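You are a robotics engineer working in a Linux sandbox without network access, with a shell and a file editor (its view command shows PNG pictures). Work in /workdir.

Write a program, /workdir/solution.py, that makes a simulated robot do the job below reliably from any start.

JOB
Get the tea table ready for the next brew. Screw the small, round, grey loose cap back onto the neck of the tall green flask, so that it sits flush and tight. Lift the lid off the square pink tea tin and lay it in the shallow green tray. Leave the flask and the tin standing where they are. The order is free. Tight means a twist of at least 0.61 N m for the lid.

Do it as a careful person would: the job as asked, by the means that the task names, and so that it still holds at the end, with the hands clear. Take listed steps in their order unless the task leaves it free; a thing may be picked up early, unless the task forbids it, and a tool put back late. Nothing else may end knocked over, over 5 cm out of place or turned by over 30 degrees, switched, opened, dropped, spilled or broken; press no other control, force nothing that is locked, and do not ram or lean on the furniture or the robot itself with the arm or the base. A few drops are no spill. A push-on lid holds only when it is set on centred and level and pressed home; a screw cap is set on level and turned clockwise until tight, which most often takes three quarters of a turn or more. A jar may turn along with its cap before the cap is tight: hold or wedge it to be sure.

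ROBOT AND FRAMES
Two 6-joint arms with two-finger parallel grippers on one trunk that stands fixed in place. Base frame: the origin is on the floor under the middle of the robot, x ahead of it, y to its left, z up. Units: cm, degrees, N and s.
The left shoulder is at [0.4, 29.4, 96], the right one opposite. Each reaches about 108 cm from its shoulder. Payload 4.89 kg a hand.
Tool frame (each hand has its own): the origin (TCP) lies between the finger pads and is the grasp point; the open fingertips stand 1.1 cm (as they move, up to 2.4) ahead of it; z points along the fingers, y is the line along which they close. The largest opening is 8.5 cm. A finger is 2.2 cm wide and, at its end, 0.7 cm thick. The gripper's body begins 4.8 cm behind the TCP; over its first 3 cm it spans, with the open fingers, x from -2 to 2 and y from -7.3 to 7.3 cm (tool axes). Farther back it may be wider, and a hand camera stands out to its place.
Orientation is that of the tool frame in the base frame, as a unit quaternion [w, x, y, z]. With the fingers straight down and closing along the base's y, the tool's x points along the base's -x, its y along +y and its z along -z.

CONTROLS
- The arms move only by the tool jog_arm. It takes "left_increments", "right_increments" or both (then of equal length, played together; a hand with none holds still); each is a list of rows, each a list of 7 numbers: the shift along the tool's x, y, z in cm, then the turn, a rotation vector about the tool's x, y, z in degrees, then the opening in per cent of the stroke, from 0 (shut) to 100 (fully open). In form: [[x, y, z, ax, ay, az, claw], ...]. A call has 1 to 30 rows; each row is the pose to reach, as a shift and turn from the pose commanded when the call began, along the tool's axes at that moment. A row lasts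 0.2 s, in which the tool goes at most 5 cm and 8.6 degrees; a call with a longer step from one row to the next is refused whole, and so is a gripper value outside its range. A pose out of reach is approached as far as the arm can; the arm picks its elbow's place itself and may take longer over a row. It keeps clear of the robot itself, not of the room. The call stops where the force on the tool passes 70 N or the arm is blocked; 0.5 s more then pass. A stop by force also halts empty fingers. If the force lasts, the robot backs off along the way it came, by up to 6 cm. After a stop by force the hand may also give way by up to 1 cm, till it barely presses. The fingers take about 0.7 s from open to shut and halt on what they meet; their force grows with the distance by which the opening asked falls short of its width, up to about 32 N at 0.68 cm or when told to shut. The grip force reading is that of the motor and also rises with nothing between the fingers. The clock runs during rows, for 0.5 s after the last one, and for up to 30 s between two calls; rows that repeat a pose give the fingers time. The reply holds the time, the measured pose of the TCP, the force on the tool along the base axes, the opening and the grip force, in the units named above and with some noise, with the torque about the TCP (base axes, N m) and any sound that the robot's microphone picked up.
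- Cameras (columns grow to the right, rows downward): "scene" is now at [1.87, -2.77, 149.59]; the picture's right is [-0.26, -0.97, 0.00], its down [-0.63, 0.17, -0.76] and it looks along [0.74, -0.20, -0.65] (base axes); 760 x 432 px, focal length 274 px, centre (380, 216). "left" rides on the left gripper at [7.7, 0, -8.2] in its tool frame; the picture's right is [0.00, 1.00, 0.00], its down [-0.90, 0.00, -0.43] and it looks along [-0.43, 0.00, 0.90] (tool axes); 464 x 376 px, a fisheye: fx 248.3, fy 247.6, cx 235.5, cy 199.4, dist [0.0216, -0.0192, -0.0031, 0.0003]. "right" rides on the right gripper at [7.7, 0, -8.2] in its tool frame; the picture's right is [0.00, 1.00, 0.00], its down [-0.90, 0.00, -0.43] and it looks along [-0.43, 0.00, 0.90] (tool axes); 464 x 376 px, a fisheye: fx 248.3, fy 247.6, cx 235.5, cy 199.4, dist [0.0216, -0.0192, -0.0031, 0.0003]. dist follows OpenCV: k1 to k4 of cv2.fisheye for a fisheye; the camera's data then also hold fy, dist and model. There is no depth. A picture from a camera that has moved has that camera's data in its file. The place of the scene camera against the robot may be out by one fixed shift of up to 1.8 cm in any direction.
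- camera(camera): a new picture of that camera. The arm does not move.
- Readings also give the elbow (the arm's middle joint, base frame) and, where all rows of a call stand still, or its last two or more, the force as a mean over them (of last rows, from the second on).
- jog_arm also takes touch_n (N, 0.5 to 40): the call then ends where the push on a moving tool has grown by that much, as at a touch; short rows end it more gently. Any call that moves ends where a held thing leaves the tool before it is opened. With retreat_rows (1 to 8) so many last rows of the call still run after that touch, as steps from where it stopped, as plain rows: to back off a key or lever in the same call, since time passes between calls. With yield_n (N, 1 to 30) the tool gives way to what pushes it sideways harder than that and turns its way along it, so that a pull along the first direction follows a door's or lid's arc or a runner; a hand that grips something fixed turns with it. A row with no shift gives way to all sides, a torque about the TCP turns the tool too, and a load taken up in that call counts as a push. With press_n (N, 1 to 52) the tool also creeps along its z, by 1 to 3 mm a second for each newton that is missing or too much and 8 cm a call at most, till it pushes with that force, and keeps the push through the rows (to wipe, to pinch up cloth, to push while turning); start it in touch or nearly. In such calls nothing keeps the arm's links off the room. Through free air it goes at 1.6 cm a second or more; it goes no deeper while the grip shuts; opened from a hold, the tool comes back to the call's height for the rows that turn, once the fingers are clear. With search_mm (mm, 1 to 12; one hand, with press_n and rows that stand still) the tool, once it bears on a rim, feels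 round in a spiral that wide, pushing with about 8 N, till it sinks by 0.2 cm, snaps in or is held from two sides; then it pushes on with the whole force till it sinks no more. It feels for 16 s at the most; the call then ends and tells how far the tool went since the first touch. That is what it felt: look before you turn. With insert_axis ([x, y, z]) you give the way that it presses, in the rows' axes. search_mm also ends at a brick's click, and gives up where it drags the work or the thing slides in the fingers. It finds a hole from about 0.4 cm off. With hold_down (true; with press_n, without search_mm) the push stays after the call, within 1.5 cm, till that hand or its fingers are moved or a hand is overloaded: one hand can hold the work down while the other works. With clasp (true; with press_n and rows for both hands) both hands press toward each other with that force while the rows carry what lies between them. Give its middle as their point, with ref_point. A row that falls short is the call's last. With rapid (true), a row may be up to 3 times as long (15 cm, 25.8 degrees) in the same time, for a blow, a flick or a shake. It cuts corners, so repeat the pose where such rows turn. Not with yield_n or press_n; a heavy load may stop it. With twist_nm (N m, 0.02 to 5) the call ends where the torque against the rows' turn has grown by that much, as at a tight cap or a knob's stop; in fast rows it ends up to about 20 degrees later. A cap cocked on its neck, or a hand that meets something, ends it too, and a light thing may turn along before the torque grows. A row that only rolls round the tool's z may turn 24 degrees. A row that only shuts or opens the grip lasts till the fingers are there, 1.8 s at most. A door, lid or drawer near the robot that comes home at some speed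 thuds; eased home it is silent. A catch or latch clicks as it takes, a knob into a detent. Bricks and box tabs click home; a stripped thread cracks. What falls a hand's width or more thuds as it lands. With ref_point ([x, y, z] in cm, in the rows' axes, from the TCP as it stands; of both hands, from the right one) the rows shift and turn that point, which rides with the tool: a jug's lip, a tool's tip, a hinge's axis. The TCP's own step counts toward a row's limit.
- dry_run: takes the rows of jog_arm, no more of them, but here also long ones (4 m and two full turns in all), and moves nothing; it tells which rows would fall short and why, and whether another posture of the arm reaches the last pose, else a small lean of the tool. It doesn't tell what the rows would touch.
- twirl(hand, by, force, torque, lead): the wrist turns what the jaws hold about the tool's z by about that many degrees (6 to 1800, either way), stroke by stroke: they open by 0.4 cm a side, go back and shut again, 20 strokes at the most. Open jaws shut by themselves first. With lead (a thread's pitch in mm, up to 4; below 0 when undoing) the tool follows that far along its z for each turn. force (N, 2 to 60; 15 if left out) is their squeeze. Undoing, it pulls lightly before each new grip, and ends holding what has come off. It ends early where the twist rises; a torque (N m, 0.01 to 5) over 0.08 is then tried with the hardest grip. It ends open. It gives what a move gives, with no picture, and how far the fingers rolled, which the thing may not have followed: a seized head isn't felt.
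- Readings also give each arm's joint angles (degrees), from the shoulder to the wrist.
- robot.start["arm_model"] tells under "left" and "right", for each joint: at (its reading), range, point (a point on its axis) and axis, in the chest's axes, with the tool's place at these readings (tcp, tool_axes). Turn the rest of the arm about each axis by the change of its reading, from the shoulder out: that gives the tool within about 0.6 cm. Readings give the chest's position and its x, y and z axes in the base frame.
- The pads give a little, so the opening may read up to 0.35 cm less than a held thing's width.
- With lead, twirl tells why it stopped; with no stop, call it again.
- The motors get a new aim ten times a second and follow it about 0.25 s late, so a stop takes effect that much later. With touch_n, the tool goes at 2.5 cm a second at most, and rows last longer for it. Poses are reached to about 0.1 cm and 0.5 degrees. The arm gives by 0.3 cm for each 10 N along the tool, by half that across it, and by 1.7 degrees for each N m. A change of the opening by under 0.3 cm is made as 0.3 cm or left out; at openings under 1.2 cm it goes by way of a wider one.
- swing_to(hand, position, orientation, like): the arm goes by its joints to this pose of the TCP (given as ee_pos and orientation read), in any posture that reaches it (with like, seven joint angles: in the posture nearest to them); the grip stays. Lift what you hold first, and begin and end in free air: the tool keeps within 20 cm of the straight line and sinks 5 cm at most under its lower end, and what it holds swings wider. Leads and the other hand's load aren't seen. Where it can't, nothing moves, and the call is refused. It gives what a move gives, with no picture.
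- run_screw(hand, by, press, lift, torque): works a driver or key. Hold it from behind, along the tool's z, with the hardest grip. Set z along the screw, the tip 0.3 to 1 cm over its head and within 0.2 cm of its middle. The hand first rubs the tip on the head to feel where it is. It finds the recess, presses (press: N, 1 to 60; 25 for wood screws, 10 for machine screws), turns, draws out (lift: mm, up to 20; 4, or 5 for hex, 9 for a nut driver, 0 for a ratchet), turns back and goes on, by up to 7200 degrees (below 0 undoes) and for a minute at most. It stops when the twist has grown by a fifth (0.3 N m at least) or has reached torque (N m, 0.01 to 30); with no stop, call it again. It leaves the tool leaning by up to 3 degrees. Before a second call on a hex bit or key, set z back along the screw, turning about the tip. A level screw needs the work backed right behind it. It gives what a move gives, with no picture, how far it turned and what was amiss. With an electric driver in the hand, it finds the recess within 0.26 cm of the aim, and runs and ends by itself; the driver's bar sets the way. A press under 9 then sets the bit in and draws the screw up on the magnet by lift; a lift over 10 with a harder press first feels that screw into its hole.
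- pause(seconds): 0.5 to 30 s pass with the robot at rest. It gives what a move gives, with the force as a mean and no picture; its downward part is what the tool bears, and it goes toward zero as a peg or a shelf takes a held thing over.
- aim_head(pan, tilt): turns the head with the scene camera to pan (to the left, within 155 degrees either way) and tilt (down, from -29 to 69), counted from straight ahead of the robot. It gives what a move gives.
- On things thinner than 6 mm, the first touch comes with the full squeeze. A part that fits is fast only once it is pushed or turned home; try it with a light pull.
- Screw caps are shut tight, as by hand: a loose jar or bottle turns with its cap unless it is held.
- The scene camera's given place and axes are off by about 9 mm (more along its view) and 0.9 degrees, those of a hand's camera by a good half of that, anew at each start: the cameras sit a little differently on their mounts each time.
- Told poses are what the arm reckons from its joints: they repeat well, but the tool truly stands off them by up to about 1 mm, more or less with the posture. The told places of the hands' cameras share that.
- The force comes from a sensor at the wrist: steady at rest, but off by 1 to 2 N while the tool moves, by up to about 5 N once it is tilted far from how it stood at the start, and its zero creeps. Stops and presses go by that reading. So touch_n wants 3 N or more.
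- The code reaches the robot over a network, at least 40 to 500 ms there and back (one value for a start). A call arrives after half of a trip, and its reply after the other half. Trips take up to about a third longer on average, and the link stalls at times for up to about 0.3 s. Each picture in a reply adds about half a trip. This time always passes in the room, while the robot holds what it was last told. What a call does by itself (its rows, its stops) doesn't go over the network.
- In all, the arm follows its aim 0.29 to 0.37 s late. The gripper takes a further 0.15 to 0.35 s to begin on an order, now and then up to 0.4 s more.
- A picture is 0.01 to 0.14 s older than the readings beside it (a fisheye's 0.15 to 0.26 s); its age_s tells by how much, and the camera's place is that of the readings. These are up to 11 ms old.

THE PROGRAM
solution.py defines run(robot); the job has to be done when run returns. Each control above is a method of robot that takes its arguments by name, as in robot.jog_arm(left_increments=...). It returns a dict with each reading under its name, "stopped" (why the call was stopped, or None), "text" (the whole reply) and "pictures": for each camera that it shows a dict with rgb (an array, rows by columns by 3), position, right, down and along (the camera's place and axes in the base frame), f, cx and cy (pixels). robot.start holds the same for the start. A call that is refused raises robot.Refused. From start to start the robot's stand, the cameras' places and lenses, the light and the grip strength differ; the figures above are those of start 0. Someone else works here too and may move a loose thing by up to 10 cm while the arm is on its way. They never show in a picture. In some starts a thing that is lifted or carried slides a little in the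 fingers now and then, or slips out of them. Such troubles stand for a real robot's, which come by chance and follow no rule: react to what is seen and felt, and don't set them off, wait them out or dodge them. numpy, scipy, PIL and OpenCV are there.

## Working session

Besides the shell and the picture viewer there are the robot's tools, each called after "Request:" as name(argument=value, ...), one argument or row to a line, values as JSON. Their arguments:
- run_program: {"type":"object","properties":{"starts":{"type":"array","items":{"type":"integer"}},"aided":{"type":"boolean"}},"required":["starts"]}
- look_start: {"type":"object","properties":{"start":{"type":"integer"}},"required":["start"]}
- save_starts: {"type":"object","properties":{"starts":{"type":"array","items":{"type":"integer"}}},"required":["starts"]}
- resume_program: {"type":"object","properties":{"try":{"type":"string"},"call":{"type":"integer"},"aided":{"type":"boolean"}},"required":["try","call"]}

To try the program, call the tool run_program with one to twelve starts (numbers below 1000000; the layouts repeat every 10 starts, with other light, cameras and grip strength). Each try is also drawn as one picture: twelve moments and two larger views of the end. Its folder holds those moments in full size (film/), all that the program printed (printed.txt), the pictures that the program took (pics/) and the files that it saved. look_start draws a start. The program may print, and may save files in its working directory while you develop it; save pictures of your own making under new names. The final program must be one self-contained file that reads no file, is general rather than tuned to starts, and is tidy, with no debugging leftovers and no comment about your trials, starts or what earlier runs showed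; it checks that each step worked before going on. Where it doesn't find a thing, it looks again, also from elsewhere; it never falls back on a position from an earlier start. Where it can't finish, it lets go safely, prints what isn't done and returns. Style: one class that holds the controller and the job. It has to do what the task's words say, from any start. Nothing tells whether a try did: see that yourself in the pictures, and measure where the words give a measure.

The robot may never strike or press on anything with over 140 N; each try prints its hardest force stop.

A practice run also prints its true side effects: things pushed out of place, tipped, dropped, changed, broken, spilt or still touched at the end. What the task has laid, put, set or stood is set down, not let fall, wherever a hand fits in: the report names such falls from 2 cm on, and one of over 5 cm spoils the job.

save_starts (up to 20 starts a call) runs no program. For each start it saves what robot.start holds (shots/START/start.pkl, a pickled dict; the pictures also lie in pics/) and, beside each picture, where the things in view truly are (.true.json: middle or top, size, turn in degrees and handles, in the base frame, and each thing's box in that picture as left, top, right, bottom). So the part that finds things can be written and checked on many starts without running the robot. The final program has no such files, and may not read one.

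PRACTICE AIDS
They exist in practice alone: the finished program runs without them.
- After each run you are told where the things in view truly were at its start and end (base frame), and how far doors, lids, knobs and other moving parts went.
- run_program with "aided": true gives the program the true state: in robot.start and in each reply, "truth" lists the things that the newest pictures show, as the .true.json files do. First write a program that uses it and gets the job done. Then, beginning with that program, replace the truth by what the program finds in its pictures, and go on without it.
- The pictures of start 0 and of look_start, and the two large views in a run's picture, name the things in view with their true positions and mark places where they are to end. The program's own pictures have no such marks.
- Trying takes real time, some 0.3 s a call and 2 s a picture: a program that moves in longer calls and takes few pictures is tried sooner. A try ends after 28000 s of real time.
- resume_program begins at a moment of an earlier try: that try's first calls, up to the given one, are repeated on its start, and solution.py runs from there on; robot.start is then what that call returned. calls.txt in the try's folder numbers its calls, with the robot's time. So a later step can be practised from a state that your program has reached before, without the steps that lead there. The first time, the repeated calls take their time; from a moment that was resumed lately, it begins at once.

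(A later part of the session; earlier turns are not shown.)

```bash
cd /workdir && ls && ls dev dev/src && cat dev/src/main.py
```

```text
dev
m.png
m_a.png
m_b.png
m_c.png
pics
runs
shots
solution.py
start0
summ.py
z1.png
z2.png
dev:
base.py
build.py
cal.pkl
cam.py
col.py
e1.py
e10.py
e2.py
e3.py
e4.py
e5.py
e6.py
e7.py
e8.py
e9.py
kin.py
mont.py
showlog.py
src
summary.py
t2.py
t3.py
t_cal.py
t_fit.py
vis.py
x1.py
x2.py
x3.py
x4.py

dev/src:
main.py
shim.py
vision.py
"""Lays the lid of the tea tin in the tray and screws the cap onto the flask."""
import itertools

import cv2
import numpy as np
from scipy.optimize import least_squares
from scipy.spatial.transform import Rotation


class TeaTable:
    """The controller of both arms and their cameras, and the job itself.

    Units are cm, degrees, N and N m. A tool pose is (position, axes). The place of a thing is
    [x, y, height of its foot over the table, yaw, tilt about x, tilt about y].
    """

    HANDS = ('left', 'right')
    SIDE = {'left': 1, 'right': -1}
    # Poses of the left hand for a look over the whole table: x, y, z, heading, pitch. The right one mirrors them.
    SURVEY = [(55, 22, 120, 0, 90), (66, 24, 116, -60, 90), (66, 24, 116, 70, 90), (66, 24, 117, 0, 110),
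              (52, 22, 118, 0, 65)]
    # Convex parts, each a list of cross-sections: height, half length, half width, corner radius.
    SHAPES = {
        'flask': [[(0, 5, 5, 5), (19.4, 5, 5, 5), (20.4, 4.65, 4.65, 4.65), (24, 2.55, 2.55, 2.55)],
                  [(24, 2.55, 2.55, 2.55), (25.8, 2.55, 2.55, 2.55)]],
        'cap': [[(1.8, 2.87, 2.87, 2.87)]],
        'tin': [[(0, 3.65, 3.65, 1.1), (9.8, 3.65, 3.65, 1.1)], [(9.8, 3.8, 3.8, 1.3), (11.5, 3.8, 3.8, 1.3)]],
        'lid': [[(0, 3.8, 3.8, 1.3), (1.7, 3.8, 3.8, 1.3)]],
        'tray': [[(0, 8.6, 5.6, 0.3), (3, 8.85, 5.85, 0.3)]],
    }
    SYMMETRY = {'tin': 90, 'lid': 90, 'tray': 180}
    LEAST_SCORE = {'flask': 0.22, 'cap': 0.5, 'tin': 0.35, 'lid': 0.45, 'tray': 0.4}
    WOOD = (0.22, -0.31)    # log(red / green) and log(blue / green) of the table top
    TRAVEL = 33.0           # height over the table at which a hand clears everything
    RIM = 25.8              # height of the flask's mouth
    TIGHT = 0.85            # twist aimed at
    TIGHT_ENOUGH = 0.7      # twist accepted where the grip can give no more

    def __init__(self, robot):
        self.robot = robot
        self.state = robot.start
        self.claw = {hand: 100.0 for hand in self.HANDS}
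        self.trail = {hand: [] for hand in self.HANDS}
        self.mount = {hand: np.zeros(6) for hand in self.HANDS}
        self.table = None
        self.places = {}
        self.lid_loose = False
        self.cap_on_neck = False

    # ---------------------------------------------------------------- arms

    @staticmethod
    def frame(heading=0.0, pitch=90.0):
        """Tool axes for fingers that point along the heading, by pitch below the level."""
        turn = Rotation.from_euler('ZY', [heading, pitch - 90], degrees=True)
        return (turn * Rotation.from_quat([0, 1, 0, 0])).as_matrix()

    def pose(self, hand):
        w, x, y, z = self.state[hand + '_orientation']
        return np.array(self.state[hand + '_ee_pos'], float), Rotation.from_quat([x, y, z, w]).as_matrix()

    def height(self, hand):
        return self.pose(hand)[0][2] - self.table

    def over(self, place, height):
        return np.array([place[0], place[1], self.table + height])

    def jog(self, steps, **options):
        """Plays rows of shifts and turns. Tells whether a touch that was asked for has ended them."""
        rows = {hand + '_increments': [[*map(float, step), self.claw[hand]] for step in steps[hand]] for hand in steps}
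        self.state = self.robot.jog_arm(**rows, **options)
        stopped = self.state['stopped']
        if stopped and 'search_mm' not in options and 'as was asked' not in stopped:
            raise RuntimeError(stopped)
        if 'out of reach' in self.state['text']:
            raise RuntimeError('a pose is out of reach')
        return bool(stopped)

    def move(self, goals, stride=3.5, **options):
        """Takes each hand in a straight line to its pose."""
        ways = {}
        for hand, (position, axes) in goals.items():
            here, now = self.pose(hand)
            ways[hand] = np.r_[now.T @ (position - here), Rotation.from_matrix(now.T @ axes).as_rotvec(degrees=True)]
        count = max(max(np.linalg.norm(way[:3]) / stride, np.linalg.norm(way[3:]) / 7) for way in ways.values())
        count = int(np.clip(np.ceil(count), 1, 29))
        shares = np.minimum(np.arange(1, count + 2) / count, 1)
        return self.jog({hand: np.outer(shares, way) for hand, way in ways.items()}, **options)

    def go(self, hand, position, axes=None, **options):
        return self.move({hand: (position, self.pose(hand)[1] if axes is None else axes)}, **options)

    def lift(self, hand, by, **options):
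        return self.go(hand, self.pose(hand)[0] + [0, 0, by], **options)

    def grip(self, hand, opening):
        self.claw[hand] = float(opening)
        self.jog({hand: np.zeros((2, 6))})
        return self.state[hand + '_gripper_width']

    def press(self, hand, force, **options):
        return self.jog({hand: np.zeros((4, 6))}, press_n=force, **options)

    def enter(self, hand, *poses):
        """Brings a hand in from the side, and notes the way back."""
        for pose in poses:
            self.trail[hand].append(self.pose(hand))
            self.go(hand, *pose)

    def withdraw(self, hand):
        """Opens a hand and takes it back to the travel height."""
        if self.claw[hand] < 100:
            self.grip(hand, 100)
        while self.trail[hand]:
            self.go(hand, *self.trail[hand].pop())
        if self.height(hand) < self.TRAVEL - 1:
            self.lift(hand, self.TRAVEL - self.height(hand))

    def park(self, hand):
        self.withdraw(hand)
        self.go(hand, self.over((52, 24 * self.SIDE[hand]), self.TRAVEL), self.frame())

    # ---------------------------------------------------------------- pictures

    def look(self, hand):
        """A picture of a hand's camera, with its colours told against those of the table."""
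        view = dict(self.robot.camera(camera=hand)['pictures'][hand], hand=hand)
        rgb = cv2.GaussianBlur(view['rgb'].astype(np.float32), (0, 0), 0.7)
        logs = np.log(rgb + 4)
        tint = logs[..., [0, 2]] - logs[..., [1]]
        wood = np.array(self.WOOD)
        for tolerance in (0.15, 0.08):
            like = (np.linalg.norm(tint - wood, axis=2) < tolerance) & (rgb[..., 1] > 50) & (tint[..., 0] > 0.14)
            if like.sum() > 500:
                wood = np.median(tint[like], axis=0)
        view['red'], view['blue'] = (tint - wood).astype(np.float32).transpose(2, 0, 1).copy()
        view['light'] = np.log(rgb.mean(axis=2) + 4)
        view['dark'] = rgb.max(axis=2) < 55
        return view

    def eye(self, view, mount=None):
        """The place and axes of the camera, corrected by the error of its mount."""
        mount = self.mount[view['hand']] if mount is None else mount
        axes = np.array([view['right'], view['down'], view['along']]).T
        return view['position'] + axes @ mount[:3], axes @ Rotation.from_rotvec(mount[3:], degrees=True).as_matrix()

    def sample(self, view, image, points, outside=np.nan):
        """The values of a fisheye image at an array of points in the room."""
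        eye, axes = self.eye(view)
        x, y, z = np.moveaxis((points - eye) @ axes, -1, 0)
        radius = np.hypot(x, y) + 1e-9
        angle = np.arctan2(radius, z)
        scale = np.where(angle < 1.0, angle * np.polyval([*view['dist'][::-1], 1], angle ** 2) / radius, 1e3)
        columns = (view['cx'] + view['f'] * x * scale).astype(np.float32)
        rows = (view['cy'] + view['fy'] * y * scale).astype(np.float32)
        return cv2.remap(image, columns, rows, cv2.INTER_LINEAR, borderValue=outside)

    @staticmethod
    def grid(centre, half, step, z):
        ticks = np.arange(-half, half + step / 2, step)
        x, y = np.meshgrid(centre[0] + ticks, centre[1] + ticks, indexing='ij')
        return np.dstack([x, y, np.full_like(x, z)])

    # ---------------------------------------------------------------- calibration on the grain of the table

    def grain(self, view, points):
        """The fine pattern of the wood at a grid of points, and where wood is seen."""
        wood = (np.abs(view['red']) < 0.13) & (np.abs(view['blue'] + 0.08) < 0.17) & ~view['dark']
        mask = self.sample(view, wood.astype(np.float32), points, 0) > 0.99
        weight = mask.astype(np.float32)
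        light = self.sample(view, view['light'], points, 0) * weight
        fine, broad = (cv2.GaussianBlur(light, (0, 0), s) / (cv2.GaussianBlur(weight, (0, 0), s) + 1e-4) for s in (1, 4))
        return (fine - broad) * weight, mask

    def table_height(self, views, centre):
        """The height at which the views agree best on the grain."""
        def agreement(z):
            total = 0
            maps = [self.grain(view, self.grid(centre, 40, 0.6, z)) for view in views]
            for (a, seen_a), (b, seen_b) in itertools.combinations(maps, 2):
                a, b = (np.clip(m[seen_a & seen_b], -0.03, 0.03) for m in (a, b))
                total += a @ b / (np.sqrt((a @ a) * (b @ b)) + 0.05)
            return total
        return max(np.arange(60.0, 100.0), key=agreement)

    @staticmethod
    def match(first, second, reach, half=9):
        """Cells of one grain map, and where the same patches lie in another."""
        margin = half + reach
        both = cv2.erode((first[1] & second[1]).astype(np.uint8), np.ones((2 * half + 3,) * 2), borderValue=0)
        both[:margin] = both[-margin:] = both[:, :margin] = both[:, -margin:] = 0
        corners = cv2.goodFeaturesToTrack(first[0], 70, 0.002, 10, mask=both, blockSize=11)
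        found = []
        for c, r in [] if corners is None else corners[:, 0].astype(int):
            fit = cv2.matchTemplate(second[0][r - margin:r + margin + 1, c - margin:c + margin + 1],
                                    first[0][r - half:r + half + 1, c - half:c + half + 1], cv2.TM_CCOEFF_NORMED)
            a, b = np.unravel_index(fit.argmax(), fit.shape)
            if fit[a, b] < 0.7 or min(a, b) == 0 or max(a, b) == 2 * reach:
                continue
            near = fit[a - 1:a + 2, b - 1:b + 2].astype(float)
            slope = np.array([near[2, 1] - near[0, 1], near[1, 2] - near[1, 0]]) / 2
            cross = (near[2, 2] + near[0, 0] - near[0, 2] - near[2, 0]) / 4
            bend = np.array([[near[:, 1] @ [1, -2, 1], cross], [cross, near[1] @ [1, -2, 1]]])
            if np.linalg.eigvalsh(-bend)[0] > 0.02:
                found.append([(r, c), np.array([r + a, c + b]) - reach - np.linalg.solve(bend, slope)])
        return np.reshape(found, (-1, 2, 2))

    def calibrate(self, views, centre):
        """Finds the error of a camera's mount that makes its views meet on the table. Gives the table's height."""
        hand, step = views[0]['hand'], 0.2
        unknown = np.r_[self.mount[hand], self.table]
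        for reach in (10, 3):
            points = self.grid(centre, 42, step, unknown[6])
            maps = [self.grain(view, points) for view in views]
            pairs = []
            for pair in itertools.combinations(range(len(views)), 2):
                spots = points[0, 0] + step * self.match(maps[pair[0]], maps[pair[1]], reach) @ np.eye(2, 3)
                eyes = [self.eye(views[k]) for k in pair]
                pairs.append([(k, (spots[:, n] - eyes[n][0]) @ eyes[n][1]) for n, k in enumerate(pair)])

            def gaps(values):
                eyes = [self.eye(view, values[:6]) for view in views]

                def hits(k, rays):
                    rays = rays @ eyes[k][1].T
                    return eyes[k][0][:2] + rays[:, :2] * (values[6] - eyes[k][0][2]) / rays[:, 2:]
                return np.concatenate([values[:6] * 0.1] + [(hits(*a) - hits(*b)).ravel() for a, b in pairs])

            for scale in (0.4, 0.1):
                unknown = least_squares(gaps, unknown, loss='cauchy', f_scale=scale).x
            self.mount[hand] = unknown[:6]
        if np.sum(np.abs(gaps(unknown)) < 0.15) < 150:
            self.mount[hand] = np.zeros(6)
            raise RuntimeError('the views do not agree on the table')
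        return unknown[6]

    # ---------------------------------------------------------------- finding things

    @staticmethod
    def likeness(name, view):
        """How much each pixel has the colour of a thing, from 0 to 1."""
        red, blue = view['red'], view['blue']
        if name == 'flask':
            like = np.minimum((-red - 0.33) / 0.15, (blue + 0.2) / 0.1)
        elif name == 'tray':
            like = np.minimum((-red - 0.28) / 0.15, (-blue - 0.05) / 0.12)
        elif name == 'cap':
            like = np.minimum((blue - red - 0.07) / 0.12, (0.26 - np.abs(red + blue)) / 0.1) * ~view['dark']
        else:
            like = (red + blue - 0.1) / 0.17
        return np.clip(like, 0, 1).astype(np.float32)

    @staticmethod
    def contrast(name, view):
        """An image that falls evenly from about 1 to 0 across the outline of a thing."""
        red, blue = view['red'], view['blue']
        if name in ('flask', 'tray'):
            return np.clip(-red / 0.55, -0.3, 1.2)
        if name == 'cap':
            return np.clip((blue - red) / 0.35, -0.3, 1.3)
        return np.clip(blue / 0.3, -0.3, 1.2)

    def search(self, name, views, around, half):
        """The place near another where the views show the colour and plan of a thing best, and its score."""
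        step, pad = 0.5, 20
        sections = [section for part in self.SHAPES[name] for section in part]
        sections = sections if name == 'flask' else sections[-1:]
        images = [self.likeness(name, view) for view in views]
        maps = []
        for section in sections:
            points = self.grid(around, half + pad * step, step, self.table + around[2] + section[0])
            maps.append(np.mean([self.sample(view, image, points, 0) for view, image in zip(views, images)], axis=0))
        found = []
        for yaw in range(0, self.SYMMETRY.get(name, 1), 10):
            local = np.abs(self.grid((0, 0), 12, step, 0) @ Rotation.from_euler('z', yaw, degrees=True).as_matrix())
            score = 0
            for (_, length, width, corner), seen in zip(sections, maps):
                out = np.linalg.norm(np.maximum(local[..., :2] - [length - corner, width - corner], 0), axis=2) - corner
                inside, ring = out < 0, (out > 0.4) & (out < 1.9)
                score = score + cv2.filter2D(seen, -1, inside / inside.sum() - ring / ring.sum())[pad:-pad, pad:-pad]
            row, column = np.unravel_index(score.argmax(), score.shape)
            found.append((np.r_[points[row + pad, column + pad, :2], around[2], yaw, 0, 0], score.max() / len(sections)))
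        return max(found, key=lambda item: item[1])

    @staticmethod
    def attitude(place):
        tilt = Rotation.from_rotvec([place[4], place[5], 0], degrees=True)
        return (tilt * Rotation.from_euler('z', place[3], degrees=True)).as_matrix()

    def corners(self, name, place):
        """The corner points of each part of a thing at a place."""
        angles = np.radians(np.arange(3.75, 360, 7.5))
        ring = np.c_[np.cos(angles), np.sin(angles), 0 * angles]
        parts = [np.vstack([np.sign(ring) * [a - r, b - r, 0] + ring * r + [0, 0, z] for z, a, b, r in part])
                 for part in self.SHAPES[name]]
        return [self.over(place, place[2]) + part @ self.attitude(place).T for part in parts]

    def edges(self, name, view, place, reach):
        """Seeks the outline of a thing in a view. Gives a function that tells how far, at some place, the model's
        outline misses it, and the number of spots tried. Outlines are cast onto the level of the thing's top."""
        eye = self.eye(view)[0]
        level = self.corners(name, place)[-1][:, 2].max()
        pixel = (eye[2] - level) / view['f']

        def cast(at):
            return [eye[:2] + (part[:, :2] - eye[:2]) * (level - eye[2]) / (part[:, 2:] - eye[2])
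                    for part in self.corners(name, at)]

        parts = cast(place)
        every = np.vstack(parts)
        starts = np.cumsum([0] + [len(part) for part in parts])
        hulls = [start + cv2.convexHull(part.astype(np.float32), returnPoints=False)[:, 0]
                 for start, part in zip(starts, parts)]
        weights, normals = [], []
        for hull in hulls:
            others = [every[other].astype(np.float32) for other in hulls if other is not hull]
            loop = np.r_[hull, hull[0]]
            sides = np.diff(every[loop], axis=0)
            run = np.r_[0, np.cumsum(np.linalg.norm(sides, axis=1))]
            for distance in np.arange(0.01, run[-1], 0.25):
                i = np.searchsorted(run, distance) - 1
                share = (distance - run[i]) / (run[i + 1] - run[i])
                weight = np.zeros(len(every))
                weight[loop[i:i + 2]] = 1 - share, share
                if all(cv2.pointPolygonTest(other, tuple(weight @ every), True) < -0.05 for other in others):
                    weights.append(weight)
                    normals.append(sides[i, ::-1] * [1, -1] / (run[i + 1] - run[i]))
        weights, normals = np.array(weights), np.array(normals)
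        spots = weights @ every
        ticks = np.arange(-reach - 4 * pixel, reach + 4 * pixel, pixel / 2)
        across = spots[:, None] + normals[:, None] * ticks[:, None]
        profile = self.sample(view, self.contrast(name, view), np.dstack([across, np.full(across.shape[:2], level)]))
        fall = np.nan_to_num(cv2.filter2D(profile, -1, np.array([[1, 2, 3, 3, 2, 0, -2, -3, -3, -2, -1]]) / 11))[:, 5:-5]
        peak = np.clip(fall.argmax(axis=1), 1, fall.shape[1] - 2)
        before, top, after = (fall[np.arange(len(fall)), peak + d] for d in (-1, 0, 1))
        good = (top > 0.15) & (top >= before) & (top >= after)
        offsets = ticks[5:-5][peak] + pixel / 4 * (before - after) / (before + after - 2 * top - 1e-6)
        seen = spots + normals * offsets[:, None]
        return lambda at: np.sum((seen - weights @ np.vstack(cast(at))) * normals, axis=1)[good], len(spots)

    def fit(self, name, views, guess, free=(0, 1, 3)):
        """Moves a place along its free entries till the outline fits the views. Also gives the share that fits."""
        place, free = np.array(guess, float), list(free)
        for reach in (1.5, 1.0, 0.6, 0.35, 0.35)[len(free) < 6:]:
            outlines = [self.edges(name, view, place, reach) for view in views]

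            def misses(values):
                at = place.copy()
                at[free] = values[1:]
                gaps = [outline(at) - values[0] for outline, _ in outlines]
                return np.concatenate([[2 * values[0]], 0.002 * (at - guess), *gaps])

            result = least_squares(misses, np.r_[0, place[free]], loss='cauchy', f_scale=max(reach / 5, 0.08))
            place[free] = result.x[1:]
        return place, np.sum(np.abs(result.fun[7:]) < 0.18) / sum(count for _, count in outlines)

    def survey(self):
        """Looks over the whole table with both hands, calibrates their cameras and notes where the things are."""
        views = {hand: [] for hand in self.HANDS}
        for x, y, z, heading, pitch in self.SURVEY:
            self.move({hand: ([x, side * y, z], self.frame(side * heading, pitch)) for hand, side in self.SIDE.items()})
            for hand in self.HANDS:
                views[hand].append(self.look(hand))
        self.table = self.table_height(views['left'], (75, 24))
        self.table = np.mean([self.calibrate(views[hand], (75, 24 * side)) for hand, side in self.SIDE.items()])
        self.places = {}
        for name in ('flask', 'cap', 'tin', 'tray'):
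            place, score = max((self.search(name, seen, (75, 0, 0), 50) for seen in views.values()), key=lambda f: f[1])
            if score > self.LEAST_SCORE[name]:
                self.places[name] = place

    def spot(self, name, hand):
        """Looks for a standing thing near where it was last seen, and measures its place."""
        view = self.look(hand)
        place, score = self.search(name, [view], self.places.pop(name), 14)
        if score < self.LEAST_SCORE[name]:
            raise RuntimeError(f'the {name} is not in sight')
        place, share = self.fit(name, [view], place)
        period = self.SYMMETRY.get(name)
        place[3] = (place[3] + period / 2) % period - period / 2 if period else 0
        self.places[name] = place
        return place

    def home_in(self, name, hand, height, heading=0.0):
        """Brings a hand over a thing, and follows it where it has been moved."""
        if name not in self.places:
            raise RuntimeError(f'the {name} was not found')
        for _ in range(4):
            aim = self.places[name]
            self.go(hand, self.over(aim, height), self.frame(heading))
            place = self.spot(name, hand)
            if np.linalg.norm(place[:2] - aim[:2]) < 1.5:
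                return place
        raise RuntimeError(f'the {name} does not stay in one place')

    # ---------------------------------------------------------------- the lid

    def take_lid(self, middle, axes):
        """Grips the lid, which is nearly as wide as the jaws open. A finger that lands on it shows by its lever."""
        middle = middle.copy()
        for _ in range(5):
            self.go('left', middle - 3 * axes[:, 2], axes)
            self.go('left', middle - 2.6 * axes[:, 2], axes)
            self.go('left', middle + 0.3 * axes[:, 2], axes, stride=0.3, touch_n=4)
            if (middle - self.pose('left')[0]) @ axes[:, 2] < 1.1:
                break
            self.press('left', 6)
            middle -= np.sign(np.dot(self.state['left_torque'], axes[:, 0])) * 0.18 * axes[:, 1]
            self.go('left', self.pose('left')[0] - 1.5 * axes[:, 2])
        else:
            raise RuntimeError('the fingers do not get round the lid')
        if not 7.8 < self.grip('left', 0) < 8.4:
            raise RuntimeError('the grip missed the lid')

    def open_tin(self):
        """Pulls the lid off with the left hand while the right one holds the tin."""
        tin = self.home_in('tin', 'left', self.TRAVEL)
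        tin = self.home_in('tin', 'left', 15.5, tin[3])
        self.take_lid(self.over(tin, 10.7), self.frame(tin[3]))
        axes, ahead = self.frame(tin[3], 33), self.frame(tin[3], 0)[:, 2]
        hold = self.over(self.pose('left')[0], 5.7) - 1.8 * ahead
        self.enter('right', (self.over((52, -22), 22), axes), (hold - 20 * ahead + [0, 0, 12], axes),
                   (hold - 9 * ahead, axes))
        self.trail['right'].append(self.pose('right'))
        if self.go('right', hold, axes, touch_n=6) or not 7.0 < self.grip('right', 0) < 7.7:
            raise RuntimeError('the grip missed the tin')
        self.lift('left', 1.5, stride=0.25)
        self.lid_loose = True
        self.lift('left', 2.5, stride=1)
        self.withdraw('right')

    def set_lid_down(self):
        tray = self.places['tray']
        axes = self.frame(tray[3] - 90)
        self.go('left', self.over(tray, 15) - 7 * axes[:, 0], axes)
        tray = self.spot('tray', 'left')
        axes = self.frame(tray[3] - 90)
        self.go('left', self.over(tray, 15), axes)
        self.go('left', self.over(tray, 6), axes)
        self.go('left', self.over(tray, 0.8), axes, stride=0.3, touch_n=4)
        self.withdraw('left')

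    def lay_lid(self):
        self.home_in('tray', 'left', self.TRAVEL)
        self.open_tin()
        self.set_lid_down()
        self.look('left')

    # ---------------------------------------------------------------- the cap

    def hold_flask(self):
        """Takes the flask by its shoulder with the left hand. Gives the force that this hand reads when free."""
        flask = self.home_in('flask', 'right', self.TRAVEL)
        axes = self.frame(-30, 0)
        self.enter('left', (self.over(flask, self.TRAVEL) - 20 * axes[:, 2], axes),
                   (self.over(flask, 22) - 10 * axes[:, 2], axes))
        if np.linalg.norm(self.spot('flask', 'right')[:2] - flask[:2]) > 0.7:
            raise RuntimeError('the flask has been moved')
        free = self.state['left_force'][2]
        self.trail['left'].append(self.pose('left'))
        if self.go('left', self.over(flask, 22), axes, touch_n=5) or not 6.8 < self.grip('left', 80) < 8.0:
            raise RuntimeError('the grip missed the flask')
        self.bear_down(free + 12)
        self.spot('flask', 'right')
        return free

    def bear_down(self, force):
        for _ in range(4):
            missing = force - self.state['left_force'][2]
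            if abs(missing) < 3:
                break
            self.lift('left', -np.clip(0.04 * missing, -0.6, 0.6))

    def take_cap(self, cap, heading):
        axes = self.frame(heading)
        self.go('right', self.over(cap, cap[2] + 5), axes)
        if self.go('right', self.over(cap, cap[2] + 2.35), axes, touch_n=5) or not 5.4 < self.grip('right', 0) < 6.0:
            raise RuntimeError('the grip missed the cap')

    def fetch_cap(self):
        self.home_in('cap', 'right', self.TRAVEL)
        cap = self.home_in('cap', 'right', 8)
        self.take_cap(cap, 0)
        self.go('right', self.over(cap, self.RIM + 4.5))
        self.go('right', self.over(self.places['flask'], self.RIM + 4.5), self.frame())
        self.go('right', self.over(self.places['flask'], self.RIM + 3.5), self.frame())
        self.go('right', self.over(self.places['flask'], self.RIM - 1.5), stride=0.3, touch_n=4)
        self.cap_on_neck = True

    def inspect_cap(self):
        flask = self.places['flask']
        if self.claw['right'] < 100:
            self.grip('right', 100)
        self.lift('right', self.RIM + 6 - self.height('right'))
        for heading in (0, 85, 170):
            self.go('right', self.over(flask, self.RIM + 6), self.frame(heading))
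            self.look('right')
        return np.r_[flask[:2], 24.7, 0, 0, 0]

    def tighten(self, free):
        self.grip('left', 0)
        self.bear_down(free + 22)
        zero, twist, turned, stalled = self.state['right_torque'][2], 0.0, 0, 0
        while twist < self.TIGHT and stalled < 4 and turned < 320:
            turn = 15 if twist < 0.15 else 4
            self.jog({'right': np.outer([0.5, 1], [0, 0, 0, 0, 0, turn])}, press_n=12)
            now = self.state['right_torque'][2] - zero
            stalled = stalled + 1 if 0.15 < twist and now < twist + 0.04 else 0
            twist, turned = max(twist, now), turned + turn
        return twist

    def screw_cap(self):
        free = self.hold_flask()
        self.fetch_cap()
        low = self.height('right')
        cap = self.inspect_cap()
        self.take_cap(cap, 170)
        if low > self.RIM + 1.8:
            self.press('right', 8, search_mm=6)
        self.tighten(free)
        self.grip('right', 100)
        self.bear_down(free + 5)
        self.withdraw('left')
        self.inspect_cap()

    def work(self):
        self.survey()
        for job in (self.lay_lid, self.screw_cap):
            try:
                job()
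            except (RuntimeError, self.robot.Refused) as trouble:
                print('not done:', trouble)
                for hand in self.HANDS:
                    self.look(hand)
                return


def run(robot):
    TeaTable(robot).work()
```

```bash
cd /workdir && cat dev/build.py dev/src/shim.py dev/summary.py dev/t2.py dev/x3.py dev/x4.py
```

```text
import sys
s=open('/workdir/dev/src/main.py').read()
if '#VISION#' in s: s=s.replace('#VISION#',open('/workdir/dev/src/vision.py').read().rstrip('\n'))
if len(sys.argv)>1 and sys.argv[1]=='dev':
    s+=open('/workdir/dev/src/shim.py').read()
    for f in sys.argv[2:]: s+='\n'+open(f).read()
open('/workdir/solution.py','w').write(s); compile(s,'solution.py','exec'); print('built',len(s.split('\n')),'lines')


import pickle as _pickle
class _Spy:
    def __init__(s, robot):
        s._r = robot; s.start = robot.start; s.Refused = robot.Refused; s.n = 0; s.log = []; s.last = robot.start; s.out = open('trace.txt', 'w'); s.seen = {}
    def say(s, *a):
        print(*a, file=s.out, flush=True)
    def __getattr__(s, name):
        def call(**k):
            import sys
            f = sys._getframe(1); st = []
            while f and f.f_code.co_name != 'run':
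                st.append(f.f_code.co_name); f = f.f_back
            r = getattr(s._r, name)(**k); s.n += 1
            head = f"{s.n} t{r.get('time_s')} {'<'.join(x for x in st if x not in ('jog','work','spy'))} {name if name!='jog_arm' else ''} " + str({a: b for a, b in k.items() if 'incr' not in a} or '')
            if 'left_ee_pos' in r:
                s.last = r
                for h in ('left', 'right'):
                    if h + '_increments' in k or k.get('hand') == h:
                        head += f" {h[0].upper()} {r[h+'_ee_pos']} F{r[h+'_force']} T{r[h+'_torque']} w{r[h+'_gripper_width']} g{r[h+'_grip_force']} j{r[h+'_joint angles'][-1]}"
                for l in r['text'].split('\n'):
                    if l and not l.startswith(('left_', 'right_', 'time_s', 'chest', 'head pan', 'left joints', 'right joints', 'taken')): head += ' | ' + l
            s.say(head)
            if name == 'camera':
                s.log.append(dict(n=s.n, cam=k['camera'], pic=r['pictures'][k['camera']], truth=r.get('truth'), read={a: b for a, b in s.last.items() if a not in ('pictures', 'truth')}, stack=st))
                for t in r.get('truth') or []:
                    key = (t['name'], tuple(t.get('size', ())))
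                    if t['name'] == 'mug': key = ('mug', round(t.get('yaw', 0) / 20))
                    now = (*t['centre'], t.get('yaw', 0), t.get('tilt', 0))
                    if key in s.seen and np.abs((np.array(now) - s.seen[key]) * [1, 1, 1, .05, .1]).max() > 0.04:
                        s.say('      TRUE', key, now)
                    if key not in s.seen and t['name'] in ('lid', 'tea flask', 'tea tin', 'kit tray'): s.say('      FIRST', key, now)
                    s.seen[key] = now
            return r
        return call


def run(robot):
    spy = _Spy(robot); job = TeaTable(spy)
    def wrap(name):
        inner = getattr(job, name)
        def spy_(*a, **k):
            r = inner(*a, **k); spy.say('    ', name, [x for x in a if isinstance(x, (str, float, int))], [np.round(x, 2).tolist() if x is not None else x for x in (r if isinstance(r, tuple) else [r])]); return r
        setattr(job, name, spy_)
    for name in WATCH:
        if hasattr(job, name): wrap(name)
    try:
        (globals().get('experiment') or TeaTable.work)(job)
    finally:
        _pickle.dump(spy.log, open('log.pkl', 'wb'))
WATCH = ('search', 'fit', 'calibrate')
import sys,glob,re,pickle,numpy as np
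for d in sorted(sum([glob.glob(f'/workdir/runs/{a}*') for a in sys.argv[1:]],[])):
    try: L=open(d+'/trace.txt').read().split('\n')
    except: print(d,'no trace'); continue
    print('==',d.split('/')[-1], open(d+'/printed.txt').read().strip()[:300])
    for i,l in enumerate(L):
        if ' | ' in l:
            extra=l.split(' | ',1)[1]
            if 'force on the tool changed' in extra and 'heard' not in extra: continue
            if extra=='heard: pop': continue
            print('   ',l.split(' ')[0],l.split(' ')[2],extra[:200])
import sys,pickle,time,types,numpy as np,cv2
sys.path.insert(0,'/workdir')
import solution
np.set_printoptions(precision=2,suppress=True,linewidth=200,floatmode='fixed',sign=' ')
class Fake:
    start={}; Refused=Exception
    def camera(s,camera): return {'pictures':{camera:s.pic}}
def view(J,e):
    J.robot.pic=e['pic']; return J.look(e['cam'])
def load(d,cal=True):
    log=pickle.load(open(f'/workdir/runs/{d}/log.pkl','rb')); J=solution.TeaTable(Fake())
    V=[view(J,e) if e['cam']!='scene' else None for e in log]
    if cal:
        vs={h:[v for v in V[:10] if v['hand']==h] for h in J.HANDS}
        J.table=J.table_height(vs['left'],(75,24)); J.tables=[J.calibrate(vs[h],(75,24*s)) for h,s in J.SIDE.items()]; J.table=np.mean(J.tables)
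    return J,log,V
if __name__=='__main__':
    res={}
    for s in (1,2,3,4,5,6,7,8,9,13):
        t=time.time(); J,log,V=load(f'011_start{s}'); L={(e['cam'][0]+e['tag']):v for e,v in zip(log,V) if e['cam']!='scene'}
        F=np.array([t for t in log[-1]['truth'] if t['name']=='tea flask'][0]['centre'][:2]); P=dict(flask=F,tin=F+[2,20],cap=F+[5,-15],tray=F+[-2,37])
        print(s,np.array(J.tables),time.time()-t)
        for n in P:
            c='r' if n in('flask','cap') else 'l'
            for h in 'lr':
                g,sc=J.search(n,[v for k,v in L.items() if k.startswith(h+'cal')],(75,0,0),50); res.setdefault((n,'survey',h),[]).append([*(g[:2]-P[n]),g[3],sc,0,0])
            for k in (c+n,c+n+'2'):
                t=time.time(); g,sc=J.search(n,[L[k]],np.r_[P[n]+[3,4],0],14); p,q=J.fit(n,[L[k]],g)
                res.setdefault((n,k),[]).append([*(p[:2]-P[n]),(p[3]+45)%90-45,sc,q,time.time()-t])
    for k,v in res.items():
        v=np.array(v); print(k,'mean',v.mean(0),'sd',v.std(0)[:3],'min',v.min(0)[3:5])
def experiment(s):
    np.set_printoptions(suppress=True)
    s.survey()
    def flip(z):
        flask=s.places['flask']; s.park('right')
        axes=s.frame(-30,0); mid=s.over(flask,z)
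        s.enter('left',(s.over(flask,s.TRAVEL)-20*axes[:,2],axes),(mid-10*axes[:,2],axes))
        s.go('left',mid,axes,touch_n=5); s.grip('left',0); s.lift('left',5)
        over=axes@Rotation.from_euler('z',174,degrees=True).as_matrix()
        s.go('left',mid+[0,0,5],over)
        s.go('left',mid+[0,0,-0.2],over,stride=.3,touch_n=4); s.grip('left',100)
        s.go('left',mid-10*axes[:,2],over); s.withdraw('left'); s.park('left')
    flask=s.home_in('flask','right',33)
    # cap on the rim, turned over
    s.home_in('cap','right',33); cap=s.home_in('cap','right',8); s.take_cap(cap,0); s.go('right',s.over(cap,31)); s.go('right',s.over(flask,31)); s.go('right',s.over(flask,24),stride=.3,touch_n=4); s.withdraw('right'); s.look('right')
    z=s.robot.camera(camera='right')['truth']; z=[t for t in z if t['name']=='lid' and t['size'][0]<7][0]['centre'][2]-s.table
    flip(z+0.2)
    s.go('right',s.over(flask,31.8),s.frame()); s.look('right')
    s.take_cap(np.r_[flask[:2],25.8],0); s.lift('right',3); s.go('right',s.over(cap,31)); s.go('right',s.over(cap,5)); s.go('right',s.over(cap,1.5),stride=.3,touch_n=4); s.grip('right',100)
    for h in (8,33): s.go('right',s.over(cap,h)); s.look('right')
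    s.park('right')
    s.home_in('tray','left',33); s.open_tin(); s.park('right'); s.lift('left',16); s.go('left',s.over(flask,31),s.frame()); s.go('left',s.over(flask,24),stride=.3,touch_n=4); s.park('left')
    flip(26.7)
    s.go('left',s.over(flask,33),s.frame()); 
    t=[t for t in s.robot.camera(camera='left')['truth'] if t['name']=='lid' and t['size'][0]>7][0]; print(t)
    s.take_lid(np.array(t['centre'])+[0,0,.5],s.frame((t['yaw']+45)%90-45)); s.lift('left',4); P=s.places['tin'][:2]+[-12,6]
    s.go('left',s.over(P,31),s.frame()); s.go('left',s.over(P,5)); s.go('left',s.over(P,0.5),stride=.3,touch_n=4); s.grip('left',100)
    for h in (18,33):
        for a in (-60,0,60): s.go('left',s.over(P,h),s.frame(a)); s.look('left')
def experiment(s):
    np.set_printoptions(suppress=True)
    s.survey()
    def flip(z):
        flask=s.places['flask']; s.park('right')
        axes=s.frame(-30,0); mid=s.over(flask,z)
        s.enter('left',(s.over(flask,s.TRAVEL)-20*axes[:,2],axes),(mid-10*axes[:,2],axes))
        s.go('left',mid,axes,touch_n=5); s.grip('left',0); s.lift('left',5)
        over=axes@Rotation.from_euler('z',174,degrees=True).as_matrix()
        s.go('left',mid+[0,0,5],over)
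        s.go('left',mid+[0,0,-0.2],over,stride=.3,touch_n=4); s.grip('left',100)
        s.go('left',mid-10*axes[:,2],over); s.withdraw('left'); s.park('left')
    flask=s.home_in('flask','right',33)
    s.park('right')
    s.home_in('tray','left',33); s.open_tin(); s.park('right'); s.lift('left',16); s.go('left',s.over(flask,31),s.frame()); s.go('left',s.over(flask,24),stride=.3,touch_n=4); s.park('left')
    flip(26.7)
    s.go('left',s.over(flask,31),s.frame()); 
    t=[t for t in s.robot.camera(camera='left')['truth'] if t['name']=='lid' and t['size'][0]>7][0]; print(t)
    s.take_lid(np.array(t['centre'])+[0,0,.5],s.frame((t['yaw']+45)%90-45)); s.lift('left',4); P=s.places['tin'][:2]+[-12,6]
    s.go('left',s.over(P,31),s.frame()); s.go('left',s.over(P,5)); s.go('left',s.over(P,0.5),stride=.3,touch_n=4); s.grip('left',100)
    for h in (18,33):
        for a in (-60,0,60): s.go('left',s.over(P,h),s.frame(a)); s.look('left')
```

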